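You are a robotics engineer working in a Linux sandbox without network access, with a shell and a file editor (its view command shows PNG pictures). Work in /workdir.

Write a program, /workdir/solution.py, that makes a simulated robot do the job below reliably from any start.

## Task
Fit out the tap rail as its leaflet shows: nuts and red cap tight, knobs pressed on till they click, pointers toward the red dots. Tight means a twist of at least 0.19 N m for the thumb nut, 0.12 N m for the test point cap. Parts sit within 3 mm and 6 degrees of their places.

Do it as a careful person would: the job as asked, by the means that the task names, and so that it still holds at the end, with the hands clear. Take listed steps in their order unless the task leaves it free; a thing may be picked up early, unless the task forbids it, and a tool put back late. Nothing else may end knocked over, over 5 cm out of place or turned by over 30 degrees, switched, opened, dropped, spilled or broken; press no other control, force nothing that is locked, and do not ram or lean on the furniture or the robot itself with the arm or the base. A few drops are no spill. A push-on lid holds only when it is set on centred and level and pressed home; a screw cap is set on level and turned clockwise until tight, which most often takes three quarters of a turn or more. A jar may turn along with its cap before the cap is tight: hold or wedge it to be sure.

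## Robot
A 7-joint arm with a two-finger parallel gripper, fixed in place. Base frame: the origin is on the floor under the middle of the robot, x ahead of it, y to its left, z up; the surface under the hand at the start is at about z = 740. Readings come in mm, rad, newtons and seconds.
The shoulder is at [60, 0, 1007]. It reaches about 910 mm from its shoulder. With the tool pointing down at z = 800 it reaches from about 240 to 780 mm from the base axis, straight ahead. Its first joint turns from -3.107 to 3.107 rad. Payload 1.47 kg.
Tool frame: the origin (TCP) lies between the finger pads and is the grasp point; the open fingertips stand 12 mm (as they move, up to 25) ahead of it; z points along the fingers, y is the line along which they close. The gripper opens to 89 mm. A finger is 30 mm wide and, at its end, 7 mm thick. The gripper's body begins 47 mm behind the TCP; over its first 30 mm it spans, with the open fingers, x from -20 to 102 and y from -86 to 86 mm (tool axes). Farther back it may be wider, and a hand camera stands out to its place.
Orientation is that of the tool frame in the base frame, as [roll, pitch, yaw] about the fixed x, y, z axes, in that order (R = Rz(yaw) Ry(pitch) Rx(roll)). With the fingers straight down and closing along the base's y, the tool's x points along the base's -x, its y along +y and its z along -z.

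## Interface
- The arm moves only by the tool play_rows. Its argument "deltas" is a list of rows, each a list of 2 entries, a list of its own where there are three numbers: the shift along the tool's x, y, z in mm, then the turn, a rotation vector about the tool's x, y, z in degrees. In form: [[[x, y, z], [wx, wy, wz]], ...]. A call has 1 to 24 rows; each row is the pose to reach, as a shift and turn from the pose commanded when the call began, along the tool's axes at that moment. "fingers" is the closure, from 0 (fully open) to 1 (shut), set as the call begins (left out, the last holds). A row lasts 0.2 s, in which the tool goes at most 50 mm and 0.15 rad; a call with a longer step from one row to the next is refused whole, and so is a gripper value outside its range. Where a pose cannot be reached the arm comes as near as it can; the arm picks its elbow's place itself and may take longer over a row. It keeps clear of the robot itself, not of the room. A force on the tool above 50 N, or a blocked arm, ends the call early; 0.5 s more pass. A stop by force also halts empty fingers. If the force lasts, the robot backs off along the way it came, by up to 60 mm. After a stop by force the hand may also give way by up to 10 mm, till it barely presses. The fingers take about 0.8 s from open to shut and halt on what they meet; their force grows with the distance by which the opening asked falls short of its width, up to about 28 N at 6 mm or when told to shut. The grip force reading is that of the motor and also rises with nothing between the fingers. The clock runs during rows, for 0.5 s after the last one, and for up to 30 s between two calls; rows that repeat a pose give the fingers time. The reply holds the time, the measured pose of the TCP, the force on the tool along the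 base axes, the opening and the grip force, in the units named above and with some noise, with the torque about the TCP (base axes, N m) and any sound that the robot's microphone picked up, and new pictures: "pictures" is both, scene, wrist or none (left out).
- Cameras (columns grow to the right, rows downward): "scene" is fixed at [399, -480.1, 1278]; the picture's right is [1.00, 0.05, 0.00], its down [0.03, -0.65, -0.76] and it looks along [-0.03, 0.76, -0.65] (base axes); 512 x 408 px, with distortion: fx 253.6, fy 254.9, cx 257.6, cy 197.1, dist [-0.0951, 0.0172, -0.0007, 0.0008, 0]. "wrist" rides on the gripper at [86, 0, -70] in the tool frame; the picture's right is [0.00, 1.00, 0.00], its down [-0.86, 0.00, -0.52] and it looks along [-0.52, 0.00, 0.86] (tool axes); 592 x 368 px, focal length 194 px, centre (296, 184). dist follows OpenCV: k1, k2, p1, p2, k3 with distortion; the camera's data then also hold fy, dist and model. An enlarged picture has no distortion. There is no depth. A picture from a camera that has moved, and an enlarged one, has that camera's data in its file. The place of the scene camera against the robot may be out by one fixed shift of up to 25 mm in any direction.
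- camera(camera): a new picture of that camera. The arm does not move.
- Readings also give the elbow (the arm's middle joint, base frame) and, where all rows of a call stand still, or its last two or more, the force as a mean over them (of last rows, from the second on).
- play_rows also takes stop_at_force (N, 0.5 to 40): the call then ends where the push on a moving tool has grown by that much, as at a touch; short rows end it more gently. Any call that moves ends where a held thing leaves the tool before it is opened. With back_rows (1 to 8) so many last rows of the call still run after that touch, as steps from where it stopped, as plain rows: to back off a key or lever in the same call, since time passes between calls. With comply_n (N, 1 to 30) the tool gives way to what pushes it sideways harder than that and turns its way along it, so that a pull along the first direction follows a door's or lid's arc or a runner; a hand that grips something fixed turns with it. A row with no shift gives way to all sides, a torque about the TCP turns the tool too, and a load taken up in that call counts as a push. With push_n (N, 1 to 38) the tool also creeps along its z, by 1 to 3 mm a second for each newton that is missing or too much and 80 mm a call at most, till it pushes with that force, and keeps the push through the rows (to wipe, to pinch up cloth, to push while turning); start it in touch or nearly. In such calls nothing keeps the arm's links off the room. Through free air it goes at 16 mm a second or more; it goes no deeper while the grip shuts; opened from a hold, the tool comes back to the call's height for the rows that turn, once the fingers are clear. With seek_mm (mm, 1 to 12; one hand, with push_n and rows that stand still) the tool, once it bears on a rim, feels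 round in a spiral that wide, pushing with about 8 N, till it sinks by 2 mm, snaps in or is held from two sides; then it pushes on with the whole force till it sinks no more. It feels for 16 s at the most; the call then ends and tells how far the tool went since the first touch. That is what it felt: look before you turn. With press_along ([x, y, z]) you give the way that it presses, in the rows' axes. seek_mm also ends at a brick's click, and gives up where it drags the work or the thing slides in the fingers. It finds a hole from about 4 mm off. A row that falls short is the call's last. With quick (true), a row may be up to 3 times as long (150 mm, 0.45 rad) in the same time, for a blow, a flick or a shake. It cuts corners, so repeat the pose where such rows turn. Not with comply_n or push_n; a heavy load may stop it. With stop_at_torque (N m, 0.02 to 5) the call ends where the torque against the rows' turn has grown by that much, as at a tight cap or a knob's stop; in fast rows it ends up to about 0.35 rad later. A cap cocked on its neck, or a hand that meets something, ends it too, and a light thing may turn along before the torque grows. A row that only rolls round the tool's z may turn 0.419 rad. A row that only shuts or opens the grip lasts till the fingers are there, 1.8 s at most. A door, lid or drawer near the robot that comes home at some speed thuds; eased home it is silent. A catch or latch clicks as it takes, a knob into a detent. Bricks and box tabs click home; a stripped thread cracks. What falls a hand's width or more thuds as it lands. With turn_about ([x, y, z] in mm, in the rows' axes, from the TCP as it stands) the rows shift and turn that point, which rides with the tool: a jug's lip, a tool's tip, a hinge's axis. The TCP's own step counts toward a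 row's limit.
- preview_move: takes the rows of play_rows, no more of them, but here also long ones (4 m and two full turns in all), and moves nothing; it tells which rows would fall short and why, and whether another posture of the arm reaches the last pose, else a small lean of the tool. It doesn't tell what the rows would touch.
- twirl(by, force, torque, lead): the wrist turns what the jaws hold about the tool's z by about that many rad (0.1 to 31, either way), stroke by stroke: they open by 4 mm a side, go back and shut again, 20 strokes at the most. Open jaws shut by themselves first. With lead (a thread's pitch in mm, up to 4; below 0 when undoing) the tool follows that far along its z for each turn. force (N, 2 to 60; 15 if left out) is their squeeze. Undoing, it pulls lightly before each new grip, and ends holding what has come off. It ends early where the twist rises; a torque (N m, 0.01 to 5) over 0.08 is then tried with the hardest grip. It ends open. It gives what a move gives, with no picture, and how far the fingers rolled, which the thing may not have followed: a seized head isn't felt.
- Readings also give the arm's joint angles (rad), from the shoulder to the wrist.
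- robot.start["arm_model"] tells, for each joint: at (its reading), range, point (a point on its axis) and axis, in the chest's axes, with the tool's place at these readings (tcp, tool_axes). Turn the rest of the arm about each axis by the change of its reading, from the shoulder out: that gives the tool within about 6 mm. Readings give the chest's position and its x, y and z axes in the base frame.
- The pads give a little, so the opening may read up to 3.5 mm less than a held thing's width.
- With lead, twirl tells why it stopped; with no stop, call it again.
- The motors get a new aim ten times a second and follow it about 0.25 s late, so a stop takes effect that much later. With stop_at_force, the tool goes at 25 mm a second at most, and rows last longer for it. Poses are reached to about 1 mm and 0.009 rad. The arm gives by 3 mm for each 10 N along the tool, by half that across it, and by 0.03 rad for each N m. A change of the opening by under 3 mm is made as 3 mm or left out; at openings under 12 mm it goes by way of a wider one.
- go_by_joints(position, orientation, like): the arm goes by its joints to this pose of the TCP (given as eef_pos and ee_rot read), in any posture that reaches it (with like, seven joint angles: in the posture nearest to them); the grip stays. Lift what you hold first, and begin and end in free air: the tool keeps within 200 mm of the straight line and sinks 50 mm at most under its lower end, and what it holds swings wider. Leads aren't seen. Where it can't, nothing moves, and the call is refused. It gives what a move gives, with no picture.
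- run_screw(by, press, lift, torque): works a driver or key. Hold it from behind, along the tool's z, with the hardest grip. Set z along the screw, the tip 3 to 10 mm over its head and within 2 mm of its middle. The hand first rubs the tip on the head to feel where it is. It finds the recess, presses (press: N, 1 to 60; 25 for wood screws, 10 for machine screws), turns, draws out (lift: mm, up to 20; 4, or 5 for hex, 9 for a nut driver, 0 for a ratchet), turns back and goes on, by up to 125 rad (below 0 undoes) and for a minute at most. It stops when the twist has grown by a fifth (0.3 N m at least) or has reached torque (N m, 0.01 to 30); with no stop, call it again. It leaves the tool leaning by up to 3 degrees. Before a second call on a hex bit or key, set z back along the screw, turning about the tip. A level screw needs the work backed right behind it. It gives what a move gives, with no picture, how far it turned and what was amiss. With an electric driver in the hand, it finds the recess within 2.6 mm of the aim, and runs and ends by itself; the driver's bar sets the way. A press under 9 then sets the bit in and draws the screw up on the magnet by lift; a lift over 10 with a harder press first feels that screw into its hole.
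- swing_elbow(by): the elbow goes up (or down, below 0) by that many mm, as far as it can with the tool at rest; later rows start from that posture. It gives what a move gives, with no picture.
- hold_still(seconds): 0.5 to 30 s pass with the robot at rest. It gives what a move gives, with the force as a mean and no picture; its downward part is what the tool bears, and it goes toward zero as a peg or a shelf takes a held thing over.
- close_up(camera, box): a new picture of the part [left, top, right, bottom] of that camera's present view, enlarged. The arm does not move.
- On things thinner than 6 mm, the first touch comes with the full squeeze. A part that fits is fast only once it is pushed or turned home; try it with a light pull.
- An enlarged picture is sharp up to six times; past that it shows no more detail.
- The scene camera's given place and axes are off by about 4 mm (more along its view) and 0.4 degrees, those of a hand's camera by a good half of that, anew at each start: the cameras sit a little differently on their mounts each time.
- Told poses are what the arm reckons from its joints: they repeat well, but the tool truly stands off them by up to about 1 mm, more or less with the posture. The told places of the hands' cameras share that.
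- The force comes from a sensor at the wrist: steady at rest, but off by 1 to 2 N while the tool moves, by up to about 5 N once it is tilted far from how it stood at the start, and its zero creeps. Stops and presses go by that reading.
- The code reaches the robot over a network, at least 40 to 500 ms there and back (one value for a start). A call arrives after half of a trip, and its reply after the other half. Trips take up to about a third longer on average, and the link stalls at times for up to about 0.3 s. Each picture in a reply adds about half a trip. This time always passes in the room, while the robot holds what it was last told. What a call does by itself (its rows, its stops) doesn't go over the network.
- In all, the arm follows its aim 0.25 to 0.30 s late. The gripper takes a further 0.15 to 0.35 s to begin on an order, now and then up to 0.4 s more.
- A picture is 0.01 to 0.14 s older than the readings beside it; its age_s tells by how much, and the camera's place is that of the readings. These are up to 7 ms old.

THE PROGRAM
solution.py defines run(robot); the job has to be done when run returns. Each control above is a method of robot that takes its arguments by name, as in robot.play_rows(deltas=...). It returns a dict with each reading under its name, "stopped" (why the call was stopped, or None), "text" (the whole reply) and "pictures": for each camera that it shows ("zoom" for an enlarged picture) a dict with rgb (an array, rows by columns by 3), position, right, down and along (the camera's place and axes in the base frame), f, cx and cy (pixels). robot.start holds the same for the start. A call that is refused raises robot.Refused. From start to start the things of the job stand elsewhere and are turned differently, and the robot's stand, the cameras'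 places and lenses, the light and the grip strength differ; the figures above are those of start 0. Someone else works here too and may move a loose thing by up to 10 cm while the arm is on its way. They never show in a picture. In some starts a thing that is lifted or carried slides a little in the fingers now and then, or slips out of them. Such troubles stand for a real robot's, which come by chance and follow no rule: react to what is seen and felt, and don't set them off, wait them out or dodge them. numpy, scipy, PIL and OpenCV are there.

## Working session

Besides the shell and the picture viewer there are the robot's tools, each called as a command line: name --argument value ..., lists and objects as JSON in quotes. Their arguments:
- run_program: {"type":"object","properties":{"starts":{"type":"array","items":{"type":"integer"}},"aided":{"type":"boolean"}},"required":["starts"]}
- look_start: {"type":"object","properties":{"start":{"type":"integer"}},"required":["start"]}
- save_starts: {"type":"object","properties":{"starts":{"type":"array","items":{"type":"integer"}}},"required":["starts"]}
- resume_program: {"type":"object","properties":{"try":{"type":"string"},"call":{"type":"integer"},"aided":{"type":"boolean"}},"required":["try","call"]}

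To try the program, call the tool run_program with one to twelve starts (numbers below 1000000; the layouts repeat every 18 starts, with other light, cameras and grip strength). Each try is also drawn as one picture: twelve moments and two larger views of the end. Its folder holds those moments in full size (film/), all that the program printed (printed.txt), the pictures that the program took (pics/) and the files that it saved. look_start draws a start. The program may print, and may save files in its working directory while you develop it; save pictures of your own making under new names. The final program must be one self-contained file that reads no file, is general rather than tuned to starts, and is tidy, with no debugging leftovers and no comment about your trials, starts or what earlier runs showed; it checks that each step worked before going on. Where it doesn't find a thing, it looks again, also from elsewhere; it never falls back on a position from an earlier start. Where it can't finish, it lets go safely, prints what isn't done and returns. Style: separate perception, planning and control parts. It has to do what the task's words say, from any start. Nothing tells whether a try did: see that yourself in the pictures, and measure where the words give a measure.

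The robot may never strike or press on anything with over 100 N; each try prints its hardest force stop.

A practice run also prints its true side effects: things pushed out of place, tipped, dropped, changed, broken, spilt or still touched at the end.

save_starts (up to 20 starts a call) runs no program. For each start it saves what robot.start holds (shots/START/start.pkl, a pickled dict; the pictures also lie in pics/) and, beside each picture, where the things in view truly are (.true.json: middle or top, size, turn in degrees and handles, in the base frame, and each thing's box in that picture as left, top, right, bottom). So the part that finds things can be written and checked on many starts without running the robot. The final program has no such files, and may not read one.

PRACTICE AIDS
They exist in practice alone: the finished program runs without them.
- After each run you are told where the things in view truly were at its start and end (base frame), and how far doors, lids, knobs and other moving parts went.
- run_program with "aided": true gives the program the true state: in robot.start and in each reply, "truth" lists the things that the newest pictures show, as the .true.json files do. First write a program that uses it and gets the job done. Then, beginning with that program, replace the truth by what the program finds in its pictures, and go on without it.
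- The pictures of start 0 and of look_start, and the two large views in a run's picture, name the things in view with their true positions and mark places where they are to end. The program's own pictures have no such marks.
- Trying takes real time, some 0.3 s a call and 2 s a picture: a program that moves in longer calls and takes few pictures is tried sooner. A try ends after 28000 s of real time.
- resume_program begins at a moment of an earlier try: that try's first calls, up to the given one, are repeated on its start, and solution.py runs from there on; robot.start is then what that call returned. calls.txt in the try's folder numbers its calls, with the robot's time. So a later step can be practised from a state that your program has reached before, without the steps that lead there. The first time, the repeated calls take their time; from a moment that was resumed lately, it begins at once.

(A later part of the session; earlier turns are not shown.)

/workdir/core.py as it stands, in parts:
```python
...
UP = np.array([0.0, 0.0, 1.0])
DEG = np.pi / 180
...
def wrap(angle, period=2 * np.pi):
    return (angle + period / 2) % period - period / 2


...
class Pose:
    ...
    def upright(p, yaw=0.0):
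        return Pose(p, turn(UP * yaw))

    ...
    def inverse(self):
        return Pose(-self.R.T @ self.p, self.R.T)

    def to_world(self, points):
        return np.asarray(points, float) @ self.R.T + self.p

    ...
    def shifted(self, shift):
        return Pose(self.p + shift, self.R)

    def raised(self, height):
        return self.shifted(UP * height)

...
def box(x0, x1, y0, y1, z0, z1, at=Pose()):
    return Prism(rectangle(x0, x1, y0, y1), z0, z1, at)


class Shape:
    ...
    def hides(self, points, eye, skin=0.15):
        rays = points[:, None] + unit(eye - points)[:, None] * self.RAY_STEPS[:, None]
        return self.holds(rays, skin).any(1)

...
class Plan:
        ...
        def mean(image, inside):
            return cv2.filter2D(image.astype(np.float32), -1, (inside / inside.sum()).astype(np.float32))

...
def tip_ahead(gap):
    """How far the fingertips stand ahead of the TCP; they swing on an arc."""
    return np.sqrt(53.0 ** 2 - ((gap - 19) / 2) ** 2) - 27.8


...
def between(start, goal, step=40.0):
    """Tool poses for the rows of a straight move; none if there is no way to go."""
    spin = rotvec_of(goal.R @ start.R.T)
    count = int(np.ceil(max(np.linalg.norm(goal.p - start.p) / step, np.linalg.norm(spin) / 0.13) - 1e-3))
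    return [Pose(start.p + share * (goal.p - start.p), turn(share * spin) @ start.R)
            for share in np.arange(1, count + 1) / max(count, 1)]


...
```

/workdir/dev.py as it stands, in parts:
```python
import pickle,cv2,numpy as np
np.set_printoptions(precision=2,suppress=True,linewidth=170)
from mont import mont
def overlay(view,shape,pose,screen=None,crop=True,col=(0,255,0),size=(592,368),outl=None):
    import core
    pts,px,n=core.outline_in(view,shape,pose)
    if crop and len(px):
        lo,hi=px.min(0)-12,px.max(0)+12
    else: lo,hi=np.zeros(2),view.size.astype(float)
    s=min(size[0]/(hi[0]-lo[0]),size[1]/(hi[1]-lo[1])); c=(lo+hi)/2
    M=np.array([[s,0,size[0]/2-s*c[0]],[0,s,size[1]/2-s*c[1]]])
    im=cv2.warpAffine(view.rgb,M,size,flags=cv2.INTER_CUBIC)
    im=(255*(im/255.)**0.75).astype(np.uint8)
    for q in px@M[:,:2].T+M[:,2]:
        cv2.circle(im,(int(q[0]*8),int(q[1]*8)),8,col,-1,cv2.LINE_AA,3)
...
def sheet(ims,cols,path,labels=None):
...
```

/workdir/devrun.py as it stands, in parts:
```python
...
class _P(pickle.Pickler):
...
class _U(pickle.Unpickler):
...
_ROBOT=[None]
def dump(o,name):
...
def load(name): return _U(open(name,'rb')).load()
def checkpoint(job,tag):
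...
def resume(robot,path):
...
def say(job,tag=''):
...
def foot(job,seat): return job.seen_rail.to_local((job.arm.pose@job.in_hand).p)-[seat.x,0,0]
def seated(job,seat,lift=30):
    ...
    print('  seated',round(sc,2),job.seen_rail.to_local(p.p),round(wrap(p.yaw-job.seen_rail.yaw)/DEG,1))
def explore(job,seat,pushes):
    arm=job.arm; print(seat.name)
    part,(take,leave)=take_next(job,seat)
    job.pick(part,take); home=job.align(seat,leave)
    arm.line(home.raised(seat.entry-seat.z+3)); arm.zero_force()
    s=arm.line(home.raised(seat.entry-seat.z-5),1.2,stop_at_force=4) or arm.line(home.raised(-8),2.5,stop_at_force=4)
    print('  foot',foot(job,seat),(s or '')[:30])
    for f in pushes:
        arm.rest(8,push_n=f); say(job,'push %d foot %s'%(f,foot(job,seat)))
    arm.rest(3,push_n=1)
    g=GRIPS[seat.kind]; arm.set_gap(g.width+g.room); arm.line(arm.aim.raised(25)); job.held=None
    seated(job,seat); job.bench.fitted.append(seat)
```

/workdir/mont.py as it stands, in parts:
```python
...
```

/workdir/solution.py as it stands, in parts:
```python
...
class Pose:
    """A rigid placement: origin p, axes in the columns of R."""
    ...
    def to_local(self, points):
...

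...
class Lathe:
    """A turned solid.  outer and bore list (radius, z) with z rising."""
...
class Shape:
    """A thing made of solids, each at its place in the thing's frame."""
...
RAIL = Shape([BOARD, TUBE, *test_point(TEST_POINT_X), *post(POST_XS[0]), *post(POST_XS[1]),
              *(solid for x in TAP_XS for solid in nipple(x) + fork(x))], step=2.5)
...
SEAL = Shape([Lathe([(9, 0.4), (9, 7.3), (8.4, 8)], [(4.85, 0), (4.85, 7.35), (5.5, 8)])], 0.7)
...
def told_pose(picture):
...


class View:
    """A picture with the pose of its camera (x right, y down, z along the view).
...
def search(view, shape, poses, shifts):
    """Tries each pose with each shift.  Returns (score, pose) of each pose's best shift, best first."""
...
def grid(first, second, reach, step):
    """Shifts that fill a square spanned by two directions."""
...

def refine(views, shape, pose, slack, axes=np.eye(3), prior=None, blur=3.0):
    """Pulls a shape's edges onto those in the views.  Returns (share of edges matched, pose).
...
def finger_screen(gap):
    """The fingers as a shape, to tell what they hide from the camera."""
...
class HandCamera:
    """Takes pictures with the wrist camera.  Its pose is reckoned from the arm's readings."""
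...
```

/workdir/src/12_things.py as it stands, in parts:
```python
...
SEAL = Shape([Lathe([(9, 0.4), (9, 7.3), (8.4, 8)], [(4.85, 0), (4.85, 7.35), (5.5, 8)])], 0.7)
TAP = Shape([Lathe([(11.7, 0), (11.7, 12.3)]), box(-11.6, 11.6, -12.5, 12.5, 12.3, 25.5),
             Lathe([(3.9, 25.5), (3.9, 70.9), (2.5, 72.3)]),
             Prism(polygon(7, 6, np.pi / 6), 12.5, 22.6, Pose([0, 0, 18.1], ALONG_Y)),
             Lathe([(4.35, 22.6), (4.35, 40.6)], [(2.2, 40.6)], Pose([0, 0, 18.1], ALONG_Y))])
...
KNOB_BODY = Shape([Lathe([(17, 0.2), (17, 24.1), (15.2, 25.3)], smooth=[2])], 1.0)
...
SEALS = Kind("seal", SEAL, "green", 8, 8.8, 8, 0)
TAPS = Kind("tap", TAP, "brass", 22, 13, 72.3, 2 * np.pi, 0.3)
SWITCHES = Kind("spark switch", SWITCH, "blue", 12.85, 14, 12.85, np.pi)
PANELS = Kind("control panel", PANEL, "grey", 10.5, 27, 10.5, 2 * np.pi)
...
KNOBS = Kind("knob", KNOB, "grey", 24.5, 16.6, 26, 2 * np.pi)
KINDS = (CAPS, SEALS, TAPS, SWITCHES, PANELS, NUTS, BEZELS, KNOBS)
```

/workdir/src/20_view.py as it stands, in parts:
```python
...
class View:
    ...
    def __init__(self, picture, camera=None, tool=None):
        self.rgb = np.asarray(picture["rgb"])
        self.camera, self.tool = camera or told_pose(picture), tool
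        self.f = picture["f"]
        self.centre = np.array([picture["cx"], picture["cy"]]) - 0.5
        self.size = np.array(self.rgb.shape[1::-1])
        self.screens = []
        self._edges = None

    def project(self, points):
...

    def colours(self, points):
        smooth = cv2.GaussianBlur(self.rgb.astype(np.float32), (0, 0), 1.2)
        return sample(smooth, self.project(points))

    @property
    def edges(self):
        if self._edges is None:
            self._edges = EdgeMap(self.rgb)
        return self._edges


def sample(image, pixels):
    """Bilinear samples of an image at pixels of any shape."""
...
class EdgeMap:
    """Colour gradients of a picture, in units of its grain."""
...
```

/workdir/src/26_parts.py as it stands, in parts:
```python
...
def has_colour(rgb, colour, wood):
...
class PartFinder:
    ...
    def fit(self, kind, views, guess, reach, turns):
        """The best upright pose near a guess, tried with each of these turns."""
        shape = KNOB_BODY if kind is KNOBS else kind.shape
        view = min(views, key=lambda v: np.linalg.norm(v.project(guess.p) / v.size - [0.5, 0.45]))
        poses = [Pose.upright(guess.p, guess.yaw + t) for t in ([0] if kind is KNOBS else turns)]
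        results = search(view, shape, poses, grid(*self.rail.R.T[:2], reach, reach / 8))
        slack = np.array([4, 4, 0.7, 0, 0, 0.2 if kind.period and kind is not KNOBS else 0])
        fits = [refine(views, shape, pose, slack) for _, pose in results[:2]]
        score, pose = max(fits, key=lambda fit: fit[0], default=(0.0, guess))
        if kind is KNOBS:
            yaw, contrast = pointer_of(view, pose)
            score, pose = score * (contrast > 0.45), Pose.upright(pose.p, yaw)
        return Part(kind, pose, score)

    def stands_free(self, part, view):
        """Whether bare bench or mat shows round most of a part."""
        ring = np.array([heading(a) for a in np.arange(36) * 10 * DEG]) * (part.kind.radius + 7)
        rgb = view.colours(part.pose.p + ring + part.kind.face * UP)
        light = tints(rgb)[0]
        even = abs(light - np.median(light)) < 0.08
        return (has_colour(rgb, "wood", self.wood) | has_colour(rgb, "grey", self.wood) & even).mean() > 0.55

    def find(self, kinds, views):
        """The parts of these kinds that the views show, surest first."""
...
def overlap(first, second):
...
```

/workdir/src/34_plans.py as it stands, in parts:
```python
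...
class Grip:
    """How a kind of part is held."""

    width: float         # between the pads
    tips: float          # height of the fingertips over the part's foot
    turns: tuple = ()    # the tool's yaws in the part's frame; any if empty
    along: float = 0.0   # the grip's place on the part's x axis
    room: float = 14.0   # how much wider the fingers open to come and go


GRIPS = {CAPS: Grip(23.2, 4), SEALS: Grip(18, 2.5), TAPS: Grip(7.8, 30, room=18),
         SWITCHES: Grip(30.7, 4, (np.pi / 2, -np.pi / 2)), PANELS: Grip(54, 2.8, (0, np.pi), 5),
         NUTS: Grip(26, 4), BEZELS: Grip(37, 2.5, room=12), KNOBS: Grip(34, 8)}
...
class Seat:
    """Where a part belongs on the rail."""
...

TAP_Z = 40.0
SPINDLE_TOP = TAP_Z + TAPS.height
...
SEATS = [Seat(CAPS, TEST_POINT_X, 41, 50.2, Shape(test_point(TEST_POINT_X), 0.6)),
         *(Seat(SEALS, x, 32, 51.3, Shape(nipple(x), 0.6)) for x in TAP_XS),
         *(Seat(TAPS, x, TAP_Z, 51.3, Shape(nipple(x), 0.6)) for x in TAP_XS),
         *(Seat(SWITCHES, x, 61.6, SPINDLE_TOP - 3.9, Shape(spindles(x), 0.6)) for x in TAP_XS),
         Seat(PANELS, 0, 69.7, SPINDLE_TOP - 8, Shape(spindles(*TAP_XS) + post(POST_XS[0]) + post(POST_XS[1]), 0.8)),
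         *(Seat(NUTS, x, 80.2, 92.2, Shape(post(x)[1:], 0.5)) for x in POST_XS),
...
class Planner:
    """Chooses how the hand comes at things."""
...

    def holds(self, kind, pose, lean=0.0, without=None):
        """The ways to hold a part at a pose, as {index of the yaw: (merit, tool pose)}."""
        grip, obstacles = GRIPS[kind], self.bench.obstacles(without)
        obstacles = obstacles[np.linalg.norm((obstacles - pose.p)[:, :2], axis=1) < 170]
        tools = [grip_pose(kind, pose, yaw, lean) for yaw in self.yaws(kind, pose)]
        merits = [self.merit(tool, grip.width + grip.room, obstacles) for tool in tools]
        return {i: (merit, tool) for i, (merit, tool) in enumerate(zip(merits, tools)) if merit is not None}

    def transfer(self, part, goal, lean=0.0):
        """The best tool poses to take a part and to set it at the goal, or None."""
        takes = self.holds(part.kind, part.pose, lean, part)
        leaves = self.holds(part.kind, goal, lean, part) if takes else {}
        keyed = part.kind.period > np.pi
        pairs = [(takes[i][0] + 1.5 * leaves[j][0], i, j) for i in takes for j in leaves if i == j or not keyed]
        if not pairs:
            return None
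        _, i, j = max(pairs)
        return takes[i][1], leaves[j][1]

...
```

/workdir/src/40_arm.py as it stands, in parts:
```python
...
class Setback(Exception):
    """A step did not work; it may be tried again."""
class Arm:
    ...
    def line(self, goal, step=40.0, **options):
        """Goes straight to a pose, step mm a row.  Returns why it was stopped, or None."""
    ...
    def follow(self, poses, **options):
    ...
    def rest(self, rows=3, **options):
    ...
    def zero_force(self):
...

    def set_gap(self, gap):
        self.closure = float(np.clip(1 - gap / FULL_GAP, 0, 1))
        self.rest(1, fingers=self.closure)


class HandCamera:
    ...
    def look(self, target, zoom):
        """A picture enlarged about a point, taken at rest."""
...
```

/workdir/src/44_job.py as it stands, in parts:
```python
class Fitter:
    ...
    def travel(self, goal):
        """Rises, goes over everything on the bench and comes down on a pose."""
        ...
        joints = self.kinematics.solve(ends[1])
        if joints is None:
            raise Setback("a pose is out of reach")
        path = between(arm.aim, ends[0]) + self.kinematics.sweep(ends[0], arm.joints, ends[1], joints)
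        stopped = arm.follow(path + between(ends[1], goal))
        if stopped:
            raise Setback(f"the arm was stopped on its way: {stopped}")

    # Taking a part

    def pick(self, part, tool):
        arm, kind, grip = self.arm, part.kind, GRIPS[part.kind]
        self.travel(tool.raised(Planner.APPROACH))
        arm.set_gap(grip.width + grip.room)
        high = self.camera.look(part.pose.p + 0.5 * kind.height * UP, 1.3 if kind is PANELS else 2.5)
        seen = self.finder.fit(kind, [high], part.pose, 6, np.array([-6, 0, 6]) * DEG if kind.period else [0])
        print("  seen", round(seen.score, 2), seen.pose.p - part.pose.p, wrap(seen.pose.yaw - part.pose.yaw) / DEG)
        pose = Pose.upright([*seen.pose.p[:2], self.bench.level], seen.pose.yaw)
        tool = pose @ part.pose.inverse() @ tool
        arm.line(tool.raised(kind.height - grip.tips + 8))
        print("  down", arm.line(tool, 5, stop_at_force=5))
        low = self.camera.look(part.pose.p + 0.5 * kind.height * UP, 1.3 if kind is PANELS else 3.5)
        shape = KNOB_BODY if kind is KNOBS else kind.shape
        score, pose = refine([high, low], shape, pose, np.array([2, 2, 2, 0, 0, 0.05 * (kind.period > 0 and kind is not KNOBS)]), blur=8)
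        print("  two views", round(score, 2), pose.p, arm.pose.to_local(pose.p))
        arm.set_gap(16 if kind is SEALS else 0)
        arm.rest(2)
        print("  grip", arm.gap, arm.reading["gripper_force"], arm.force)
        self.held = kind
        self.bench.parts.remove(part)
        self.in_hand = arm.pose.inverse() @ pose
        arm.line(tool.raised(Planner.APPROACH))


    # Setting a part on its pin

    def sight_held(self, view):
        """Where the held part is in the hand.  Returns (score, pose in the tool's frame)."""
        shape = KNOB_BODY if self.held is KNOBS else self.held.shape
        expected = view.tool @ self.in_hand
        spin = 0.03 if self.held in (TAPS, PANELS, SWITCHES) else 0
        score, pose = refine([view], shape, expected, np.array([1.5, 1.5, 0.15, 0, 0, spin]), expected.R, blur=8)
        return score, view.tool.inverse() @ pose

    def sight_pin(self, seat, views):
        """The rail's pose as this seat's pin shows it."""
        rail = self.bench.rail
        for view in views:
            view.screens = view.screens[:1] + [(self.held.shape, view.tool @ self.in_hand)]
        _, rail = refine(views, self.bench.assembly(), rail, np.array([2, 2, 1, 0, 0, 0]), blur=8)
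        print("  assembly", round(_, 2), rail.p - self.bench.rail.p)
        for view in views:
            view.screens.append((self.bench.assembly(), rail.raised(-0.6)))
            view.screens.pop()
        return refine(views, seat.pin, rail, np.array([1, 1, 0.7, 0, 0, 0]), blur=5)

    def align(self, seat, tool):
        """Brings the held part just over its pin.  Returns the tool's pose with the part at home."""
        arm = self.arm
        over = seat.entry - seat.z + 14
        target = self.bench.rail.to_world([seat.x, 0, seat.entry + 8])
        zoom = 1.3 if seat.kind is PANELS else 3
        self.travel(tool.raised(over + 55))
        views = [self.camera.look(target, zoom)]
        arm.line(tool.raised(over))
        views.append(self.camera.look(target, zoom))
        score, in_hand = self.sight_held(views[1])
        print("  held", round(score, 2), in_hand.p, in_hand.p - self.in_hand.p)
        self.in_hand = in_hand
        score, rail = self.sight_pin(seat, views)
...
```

View /workdir/tmp/a.png

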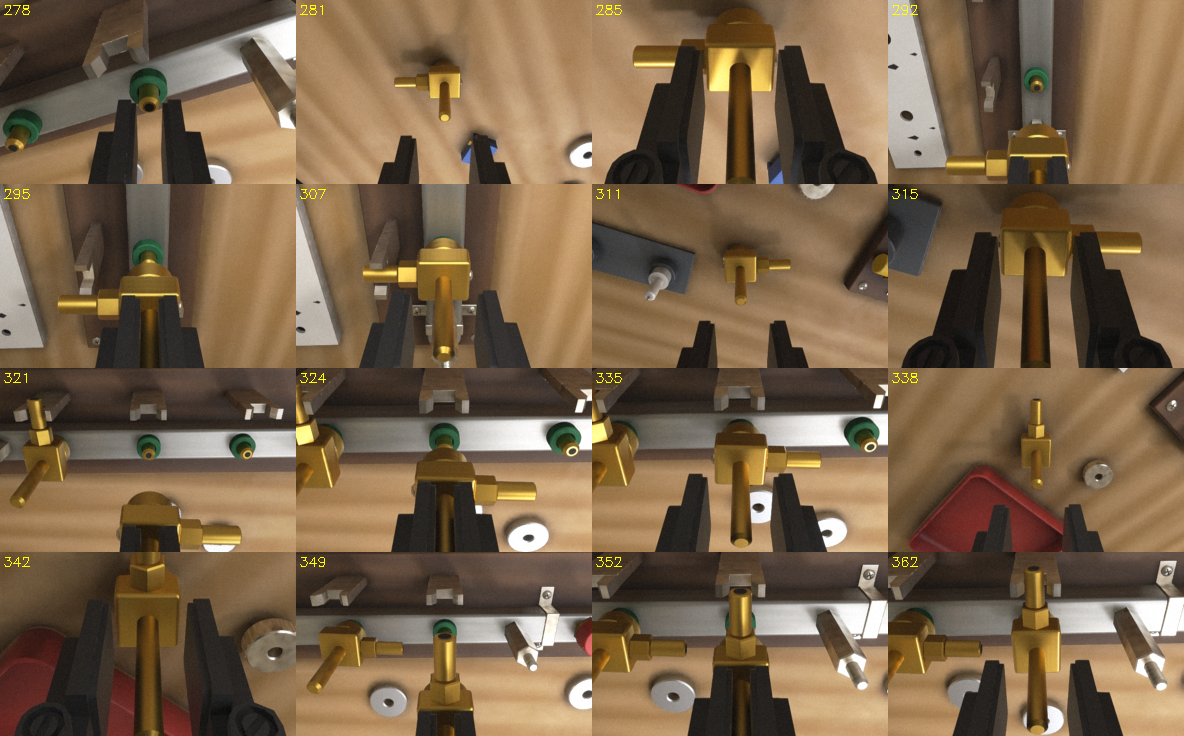

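```bash
cd /workdir && cat > tmp/pv.py <<'E'
from dev import *
import json,sys,solution
from solution import *
def job_of(path):
    solution._ROBOT[0]=object()
    return solution.load('/workdir/runs/'+path)
E
cat >> devrun.py <<'E'
_look=HandCamera.look
_N=[0]
def look_and_keep(self,target,zoom):
    v=_look(self,target,zoom); _N[0]+=1
    with open('views.pkl','ab') as f: _P(f).dump((self.arm.reading['time'],v.rgb,v.camera,v.tool,v.f,v.centre,self.arm.gap))
    return v
HandCamera.look=look_and_keep
def views_of(run):
    import glob
    f=open(sorted(glob.glob('/workdir/runs/%s*/views.pkl'%run))[-1] if '/' not in run else run,'rb'); out=[]
    while True:
        try: t,rgb,cam,tool,fl,c,gap=_U(f).load()
        except EOFError: return out
        v=View(dict(rgb=rgb,f=fl,cx=c[0]+.5,cy=c[1]+.5),cam,tool); v.screens=[(finger_screen(gap),tool)]; v.time=t; v.gap=gap; out.append(v)
E
cat > tmp/t.py <<'E'
from tmp.pv import *
job=job_of('021_start0/ck_taps.pkl')
def pic(path):
    j=json.load(open(path+'.json')); j['rgb']=cv2.imread(path+'.png')[:,:,::-1]
    t=told_pose(j); return View(j,t)
v=pic('runs/021_start0/pics/278_zoom')
# register on the nipple, then fit the seal freely
rail=job.seen_rail
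r=search(v,RAIL,[rail],grid(v.camera.R[:,0],v.camera.R[:,1],8,0.5)); sc,rail=refine([v],RAIL,r[0][1],np.array([2,2,2,0,0,0])); print(sc)
tip=Shape([Lathe([(4.35,43),(4.35,49.6),(3,51.3)],[(2.05,51.3)],Pose([70,0,0]))],0.5)
sc,rail=refine([v],tip,rail,np.array([1,1,0,0,0,0]),v.camera.R); print(sc)
ims=[overlay(v,tip,rail)]
for z in (31,32,33.5,35):
    sc,p=refine([v],SEAL,rail@Pose([70,0,z]),np.array([.05,.05,2,0,0,0])); print(sc,rail.to_local(p.p))
ims.append(overlay(v,SEAL,p))
sheet(ims,2,'tmp/a.png')
E
./mkexp; ./py tmp/t.py
```

```text
0.4520052434115065
0.5677315426292227
0.48883094686703193 [69.94  0.02 32.73]
0.48850996908321775 [69.95  0.02 32.73]
0.48784607194090857 [69.95  0.02 32.75]
0.48695620758707087 [69.95  0.02 32.76]
```

View /workdir/tmp/a.png

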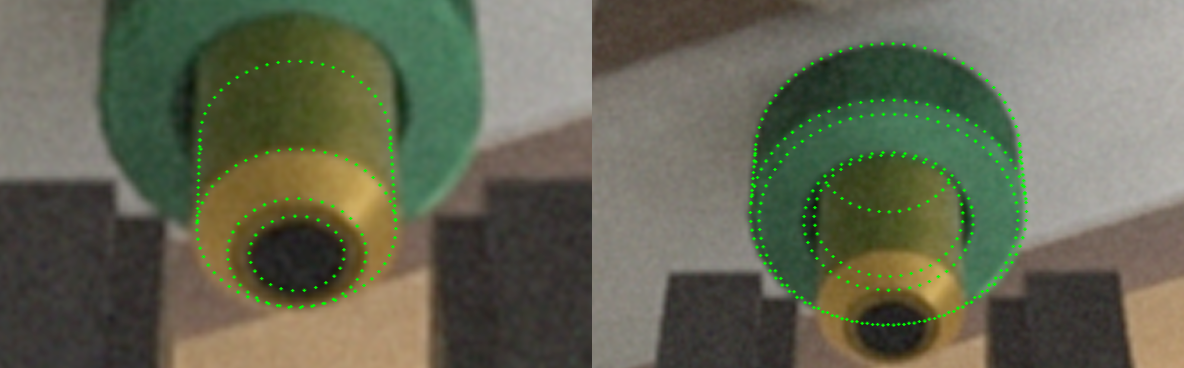

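```bash
cd /workdir && python3 - <<'E'
p='src/26_parts.py'; s=open(p).read()
s=s.replace('''        slack = np.array([4, 4, 0.7, 0, 0, 0.2 if kind.period and kind is not KNOBS else 0])
''','''        if kind is TAPS:
            results.sort(key=lambda result: -result[0] - 0.4 * self.outlet_shows(view, result[1]))
        slack = np.array([4, 4, 0.7, 0, 0, 0.2 if kind.period and kind is not KNOBS else 0])
''')
s=s.replace('''    def stands_free(''','''    def outlet_shows(self, view, pose):
        """The share of a tap's outlet that is brass in the view; what the tap hides counts half."""
        points = np.array([(x, y, 20.0) for x in (-2, 2) for y in range(24, 40, 2)])
        hidden = TAP_BODY.hides(points, pose.to_local(view.camera.p), -2.0)
        return np.where(hidden, 0.5, has_colour(view.colours(pose.to_world(points)), "brass", self.wood)).mean()

    def stands_free(''')
open(p,'w').write(s)

p='src/20_view.py'; s=open(p).read()
s=s.replace('''    def colours(self, points):
        smooth = cv2.GaussianBlur(self.rgb.astype(np.float32), (0, 0), 1.2)
        return sample(smooth, self.project(points))

    @property
    def edges(self):
        if self._edges is None:
            self._edges = EdgeMap(self.rgb)
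        return self._edges
''','''    def colours(self, points):
        return sample(self.smooth, self.project(points))

    @cached_property
    def smooth(self):
        return cv2.GaussianBlur(self.rgb.astype(np.float32), (0, 0), 1.2)

    @cached_property
    def edges(self):
        return EdgeMap(self.rgb)
''').replace("        self._edges = None\n","")
open(p,'w').write(s)

p='src/12_things.py'; s=open(p).read()
s=s.replace('''TAP = Shape([Lathe([(11.7, 0), (11.7, 12.3)]), box(-11.6, 11.6, -12.5, 12.5, 12.3, 25.5),
             Lathe([(3.9, 25.5), (3.9, 70.9), (2.5, 72.3)]),
''','''TAP_BODY = Shape([Lathe([(11.7, 0), (11.7, 12.3)]), box(-11.6, 11.6, -12.5, 12.5, 12.3, 25.5),
                  Lathe([(3.9, 25.5), (3.9, 70.9), (2.5, 72.3)])])
TAP = Shape([*TAP_BODY.solids,
''')
open(p,'w').write(s)

p='src/34_plans.py'; s=open(p).read()
s=s.replace("TAP_Z = 40.0","TAP_Z = 41.3")
s=s.replace("Seat(SEALS, x, 32, 51.3","Seat(SEALS, x, 33.3, 51.3").replace("Seat(SWITCHES, x, 61.6,","Seat(SWITCHES, x, 62.9,")
s=s.replace('''    room: float = 14.0   # how much wider the fingers open to come and go
''','''    room: float = 14.0   # how much wider the fingers open to take it
    ask: float = 0.0     # the opening asked for to hold it

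    LET_GO = 7.0         # how much wider the fingers open to let go
''').replace("SEALS: Grip(18, 2.5)","SEALS: Grip(17.5, 2.5, ask=16)")
s=s.replace('''    def holds(self, kind, pose, lean=0.0, without=None):''','''    def holds(self, kind, pose, room, lean=0.0, without=None):''').replace("grip.width + grip.room, obstacles)","grip.width + room, obstacles)")
s=s.replace('''        takes = self.holds(part.kind, part.pose, lean, part)
        leaves = self.holds(part.kind, goal, lean, part) if takes else {}
''','''        takes = self.holds(part.kind, part.pose, GRIPS[part.kind].room, lean, part)
        leaves = self.holds(part.kind, goal, Grip.LET_GO, lean, part) if takes else {}
''')
open(p,'w').write(s)

p='src/40_arm.py'; s=open(p).read()
s=s.replace('''    def set_gap(self, gap):''','''    def press(self, force, floor):
        """Pushes straight down in short steps till the tool bears this force, then eases off.

        It gives up at the height floor.  Returns the height that was reached.
        """
        sideways = np.zeros(3)
        for _ in range(25):
            missing = force - self.force[2]
            if missing < 1.5 or self.pose.p[2] < floor:
                break
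            relief = self.GIVE * self.force * [1, 1, 0]
            sideways += relief
            goal = self.aim.shifted(relief - UP * np.clip(self.GIVE[2] * missing, 1, 6))
            if self.follow(between(self.aim, goal, 2.0) + [goal] * 2):
                break
        reached = self.pose.p[2]
        self.line(self.aim.shifted(self.GIVE[2] * self.force[2] * UP - sideways), 3.0)
        return reached

    def set_gap(self, gap):''')
s=s.replace('''        self.rest(1, fingers=self.closure)
''','''        self.rest(2, fingers=self.closure)
''')
open(p,'w').write(s)

p='src/44_job.py'; s=open(p).read()
a=s.index("    # Taking a part"); b=s.index("    # Setting a part on its pin")
s=s[:a]+'''    # Taking a part

    def note(self, view):
        """Brings the list of loose parts up to date with a view."""
        found = self.finder.find(KINDS, [view])
        kept = [part for part in self.bench.parts if not any(overlap(part, new) for new in found)]
        self.bench.parts = found + kept
        return found

    def choose(self, kind, goal):
        for part in sorted((p for p in self.bench.parts if p.kind is kind), key=lambda p: -p.score):
            plan = self.planner.transfer(part, goal)
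            if plan:
                return (part, *plan)
        raise Setback("no way to take it")

    def fetch(self, kind, goal):
        """Takes a part of this kind.  Returns the tool's pose that sets it at the goal."""
        arm, grip = self.arm, GRIPS[kind]
        for _ in range(5):
            part, take, leave = self.choose(kind, goal)
            self.travel(take.raised(Planner.APPROACH))
            arm.set_gap(grip.width + grip.room)
            view = self.camera.look(part.pose.p + 0.5 * kind.height * UP, 1.2 if kind is PANELS else 2.4)
            seen = [new for new in self.note(view) if new.kind is kind and overlap(part, new)]
            if not seen:
                raise Setback("not there")
            seen = seen[0]
            turned = wrap(seen.pose.yaw - part.pose.yaw, kind.period) if kind.period else 0.0
            print("  seen", round(seen.score, 2), seen.pose.p - part.pose.p, round(turned / DEG, 1))
            if np.linalg.norm(seen.pose.p - part.pose.p) < 6 and abs(turned) < 8 * DEG:
                pose = Pose.upright([*seen.pose.p[:2], part.pose.p[2]], part.pose.yaw + turned)
                seen.pose = Pose(seen.pose.p, pose.R)
                self.grasp(seen, pose @ part.pose.inverse() @ take, view)
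                return leave
        raise Setback("it does not stay put")

    def grasp(self, part, tool, high):
        arm, kind, grip = self.arm, part.kind, GRIPS[part.kind]
        arm.line(tool.raised(kind.height - grip.tips + 8))
        print("  down", arm.line(tool, 5, stop_at_force=5))
        low = self.camera.look(part.pose.p + 0.5 * kind.height * UP, 1.2 if kind is PANELS else 2.6 if kind is TAPS else 3.5)
        shape = KNOB_BODY if kind is KNOBS else kind.shape
        score, pose = refine([high, low], shape, part.pose, np.array([2, 2, 2, 0, 0, 0.05 * (kind.period > 0 and kind is not KNOBS)]), blur=8)
        print("  two views", round(score, 2), pose.p, arm.pose.to_local(pose.p))
        arm.set_gap(grip.ask)
        arm.rest(2)
        print("  grip", arm.gap, arm.reading["gripper_force"], arm.force)
        self.held = kind
        self.bench.parts.remove(part)
        self.in_hand = arm.pose.inverse() @ pose
        arm.line(tool.raised(Planner.APPROACH))

'''+s[b:]
open(p,'w').write(s)

s=open('devrun.py').read()
a=s.index('def explore'); b=s.index('_look=')
s=s[:a]+'''def explore(job,seat,pushes,go=True):
    arm=job.arm; print(seat.name)
    leave=job.fetch(seat.kind,job.bench.rail@seat.pose); home=job.align(seat,leave); job.home=home
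    arm.line(home.raised(seat.entry-seat.z+3)); arm.zero_force()
    s=arm.line(home.raised(max(-3,seat.entry-seat.z-6)),1.2,stop_at_force=4) or arm.line(home.raised(-8),2.5,stop_at_force=4)
    print('  foot',foot(job,seat),(s or '')[:30])
    for f in pushes:
        z=arm.press(f,home.p[2]-10); say(job,'push %d to %.1f foot %s'%(f,z-home.p[2]+seat.z,foot(job,seat)))
    if go: letgo(job,seat)
def letgo(job,seat):
    arm=job.arm
    g=GRIPS[seat.kind]; arm.set_gap(g.width+7); arm.line(arm.aim.raised(25)); job.held=None
    seated(job,seat); job.bench.fitted.append(seat)
'''+s[b:]
open('devrun.py','w').write(s)
E
cat > exp.py <<'E'
def run(robot):
    job=resume(robot,'020_start0/ck_sealdone.pkl'); arm=job.arm
    for seat in SEATS[1:4]:
        top=job.seen_rail.to_world([seat.x,0,41.3])
        home=Pose(top+UP*tip_ahead(11),arm.aim.R)
        job.travel(home.raised(12)); arm.zero_force()
        z=arm.press(28,home.p[2]-3); say(job,'tip %.1f'%(z-home.p[2]+41.3))
        arm.line(home.raised(30))
    for seat in SEATS[4:7]: explore(job,seat,(10,))
    checkpoint(job,'taps')
    for seat in SEATS[7:10]: explore(job,seat,(8,16) if seat.x<0 else (12,))
    checkpoint(job,'switches')
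    explore(job,SEATS[10],(8,))
    checkpoint(job,'panel')
E
./mkexp
```

```text
(no output)
```

resume_program --try "020_start0" --call 209

```text
start 0: the program ran to its end; ended at 900 s after 249 calls; force stops 0; side effects: none; picture: runs/022_start0/film.png
truly, at the start (base frame, mm): tap seal middle [527.0, 81.0, 744.0], turned 171.0 degrees; gas tap middle [403.0, 159.0, 776.0], turned 63.0 degrees; spark switch middle [693.0, -119.0, 746.0], turned -149.0 degrees; bezel middle [475.0, -59.0, 744.0], turned -173.0 degrees; tap seal middle [475.0, 177.0, 744.0], turned -173.0 degrees; gas tap middle [558.0, 278.0, 776.0], turned -160.0 degrees; spark switch middle [755.0, -149.0, 746.0], turned -118.0 degrees; bezel middle [507.0, 1.0, 744.0], turned -18.0 degrees; tap seal middle [412.0, 267.0, 744.0], turned 102.0 degrees; gas tap middle [702.0, 264.0, 776.0], turned -140.0 degrees; spark switch middle [407.0, 60.0, 746.0], turned -143.0 degrees; bezel middle [515.0, -194.0, 744.0], turned -81.0 degrees; control panel middle [713.0, 55.0, 745.0], turned -88.0 degrees; control knob middle [507.0, -288.0, 753.0], turned 78.0 degrees; control knob middle [704.0, -270.0, 753.0], turned -100.0 degrees; control knob middle [656.0, -211.0, 753.0], turned -20.0 degrees
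truly, at the end (base frame, mm): gas tap middle [608.0, 85.0, 818.0], turned -90.0 degrees; spark switch middle [593.0, -55.0, 811.0], turned -90.0 degrees; bezel middle [475.0, -59.0, 744.0], turned -173.0 degrees; gas tap middle [607.0, 15.0, 818.0], turned -91.0 degrees; bezel middle [507.0, 1.0, 744.0], turned -18.0 degrees; gas tap middle [607.0, -55.0, 818.0], turned -90.0 degrees; bezel middle [515.0, -194.0, 744.0], turned -81.0 degrees; control panel middle [594.0, 10.0, 851.0], turned 90.0 degrees; control knob middle [507.0, -288.0, 753.0], turned 78.0 degrees; control knob middle [704.0, -270.0, 753.0], turned -100.0 degrees; control knob middle [656.0, -211.0, 753.0], turned -20.0 degrees; thumb nut middle [362.0, 298.0, 747.0], turned -26.0 degrees; test point cap middle [593.0, -163.0, 790.0], turned 97.0 degrees; tap rail leaflet middle [892.0, 60.0, 873.0], turned -90.0 degrees; new electrode middle [523.0, 352.0, 770.0], turned 90.0 degrees; scrap tray middle [663.0, 385.0, 752.0], turned -93.0 degrees
  seated 0.59 [69.43 -0.13 42.37] -0.9
checkpoint taps 671.4
spark switch at x = -70 on the rail
  seen 0.78 [ 0.67 -1.16  0.1 ] 0.3
  down None
  two views 0.73 [408.13  60.27 740.09] [-0.06  0.16 29.61]
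  grip 30.9 28.4 [ 0.1  -0.23  0.98]
  held 0.47 [-0.47 -0.14 29.78] [-0.35 -0.39  0.17]
  assembly 0.51 [ 0.28 -0.11 -0.26]
  pin 0.65 [ 0.53 -0.14 -0.45]
  foot [-0.05  0.12 63.35] stopped in row 19: the force o
    push 8 to 63.4 foot [-0.15  0.32 63.35] t 715.4 z 92.7 aim [-0.13 -0.25 -0.7 ] F [-2.   -0.28  4.45] T [-0.04, 0.03, 0.01] gap 30.9 28.7 stop  {}
    push 16 to 63.4 foot [-0.41  0.42 63.35] t 723.3 z 92.7 aim [ 1.39 -0.38 -2.17] F [-4.6  -0.58  9.55] T [-0.04, 0.11, 0.03] gap 30.9 28.0 stop  {}
  seated 0.61 [-70.39   0.07  63.02] -0.5
spark switch at x = 0 on the rail
  seen 0.72 [ 0.04  1.84 -0.31] -0.3
  down None
  two views 0.66 [ 755.27 -149.1   739.75] [-0.74  0.37 29.34]
  grip 30.9 28.1 [ 0.16 -0.16  0.32]
  held 0.5 [-0.93 -0.06 29.49] [-0.19 -0.44  0.15]
  assembly 0.5 [ 0.03 -0.19 -0.61]
  pin 0.62 [ 0.16 -0.28 -0.82]
  foot [ 0.23  0.69 63.81] stopped in row 19: the force o
    push 12 to 63.8 foot [ 0.04  0.91 63.81] t 779.1 z 92.5 aim [ 0.48  0.08 -0.7 ] F [-0.66  0.12  4.65] T [-0.09, -0.03, 0.03] gap 30.9 28.0 stop  {}
  seated 0.63 [-0.09  0.18 62.88] -0.7
spark switch at x = 70 on the rail
  seen 0.71 [ 0.76 -0.34 -0.08] 0.4
  down None
  two views 0.68 [ 693.58 -118.96  740.14] [-0.27 -0.87 30.26]
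  grip 30.9 28.0 [ 0.16 -0.09  0.16]
  held 0.53 [-0.6  -0.07 30.43] [-0.32  0.8   0.17]
  assembly 0.52 [ 0.04  0.03 -0.72]
  pin 0.65 [ 0.37  0.17 -0.78]
  foot [ 0.67 -0.3  63.94] stopped in row 19: the force o
    push 12 to 63.8 foot [ 0.64  0.46 63.83] t 828.7 z 93.5 aim [ 0.46  0.48 -0.7 ] F [-0.63 -0.48  4.55] T [-0.08, 0.01, 0.03] gap 30.9 28.3 stop  {}
  seated 0.66 [70.33 -0.02 63.38] -0.5
checkpoint switches 835.2
control panel at x = 0 on the rail
  seen 0.61 [ 0.37 -8.8   0.39] -179.9
  seen 0.61 [-0.23 -0.68  0.02] -0.1
  down None
  two views 0.6 [713.75  49.72 740.41] [-5.65  0.61 25.1 ]
  grip 54.0 28.3 [-0.29 -0.41  0.4 ]
  held 0.57 [-5.54 -0.15 25.15] [ 0.21 -0.75  0.05]
  assembly 0.05 [ 0.73 -0.5   0.17]
  pin 0.06 [0.5  0.08 0.04]
  foot [ -0.22   0.64 105.49] stopped in row 7: the force on
    push 8 to 105.5 foot [ -0.17   0.04 105.48] t 893.7 z 130.7 aim [-0.09 -0.22 -0.7 ] F [-0.73  0.09  3.85] T [0.01, -0.03, 0.03] gap 54.0 27.8 stop  {}
  seated 0.19 [ 0.02 -0.03 91.6 ] -2.2
checkpoint panel 899.7
```

```bash
cd /workdir && cut -c1-170 runs/022_start0/printed.txt | head -40; ./lastpics 022 -16: 0.5
```

```text
    tip 41.5 t 453.4 z 66.3 aim [ 2.15 -0.24 -4.98] F [-9.65 -0.95 18.94] T [-0.13, 0.19, 0.0] gap 10.7 1.9 stop  {}
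    tip 41.6 t 476.8 z 66.4 aim [ 1.74  0.   -4.76] F [-7.    0.09 18.21] T [0.02, 0.07, 0.01] gap 10.7 1.4 stop  {}
    tip 41.6 t 498.8 z 66.5 aim [ 1.92 -0.43 -4.92] F [-8.23  1.07 18.76] T [-0.01, 0.12, 0.0] gap 10.5 0.8 stop  {}
tap at x = -70 on the rail
  seen 0.65 [-0.28  0.16 -0.41] 1.2
  down None
  two views 0.6 [416.85 152.36 738.9 ] [-0.54 -0.63 57.1 ]
  grip 8.0 28.1 [-0.34 -0.02  0.34]
  held 0.47 [ 0.29 -0.48 57.04] [0.91 0.05 0.04]
  assembly 0.45 [ 0.11  0.11 -0.31]
  pin 0.45 [-0.08  0.11 -0.24]
  foot [-0.08  0.44 40.58] stopped in row 5: the force on
    push 10 to 40.6 foot [-0.11  0.8  40.58] t 550.0 z 97.4 aim [ 0.16 -0.18 -1.12] F [-2.56 -0.17  6.06] T [-0.03, 0.07, 0.02] gap 8.0 27.6 stop  {}
  seated 0.6 [-70.19   0.07  40.02] 0.0
tap at x = 0 on the rail
  seen 0.55 [ 0.2   0.56 -0.34] -88.7
  seen 0.48 [-0.35 -0.84  0.05] 0.3
  down None
  two views 0.49 [553.87 291.84 739.62] [ 0.01 -0.32 55.58]
  grip 8.0 27.9 [0.26 0.04 0.97]
  held 0.5 [ 0.6   0.09 55.5 ] [0.59 0.41 0.02]
  assembly 0.5 [ 0.09  0.04 -0.61]
  pin 0.25 [ 1.72 -0.69 -0.9 ]
  foot [-0.07 -0.3  50.28] stopped in row 6: the force on
    push 10 to 41.7 foot [-0.49 -0.39 41.68] t 611.8 z 96.3 aim [ 0.76 -0.46 -0.7 ] F [-1.99  1.1   4.37] T [0.08, 0.01, 0.01] gap 8.0 28.3 stop  {}
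  seated 0.6 [-0.72 -0.17 42.76] -0.6
tap at x = 70 on the rail
  seen 0.53 [ 0.53  0.17 -0.22] -0.4
  down None
  two views 0.52 [693.91 275.41 739.59] [ 0.17  0.23 55.81]
  grip 8.0 27.7 [-0.07 -0.13  0.82]
  held 0.49 [ 0.79  0.11 55.73] [ 0.7  -0.05  0.02]
  assembly 0.49 [ 0.01  0.06 -0.6 ]
  pin 0.32 [ 1.87 -0.37 -0.89]
  foot [-0.42 -0.53 41.63] stopped in row 4: the force on
    push 10 to 41.6 foot [-0.42 -0.43 41.63] t 665.1 z 96.5 aim [ 0.24 -0.21 -0.7 ] F [-1.23 -0.08  3.46] T [0.0, -0.03, 0.0] gap 8.0 27.8 stop  {}
  seated 0.59 [69.43 -0.13 42.37] -0.9
checkpoint taps 671.4
spark switch at x = -70 on the rail
  seen 0.78 [ 0.67 -1.16  0.1 ] 0.3
```

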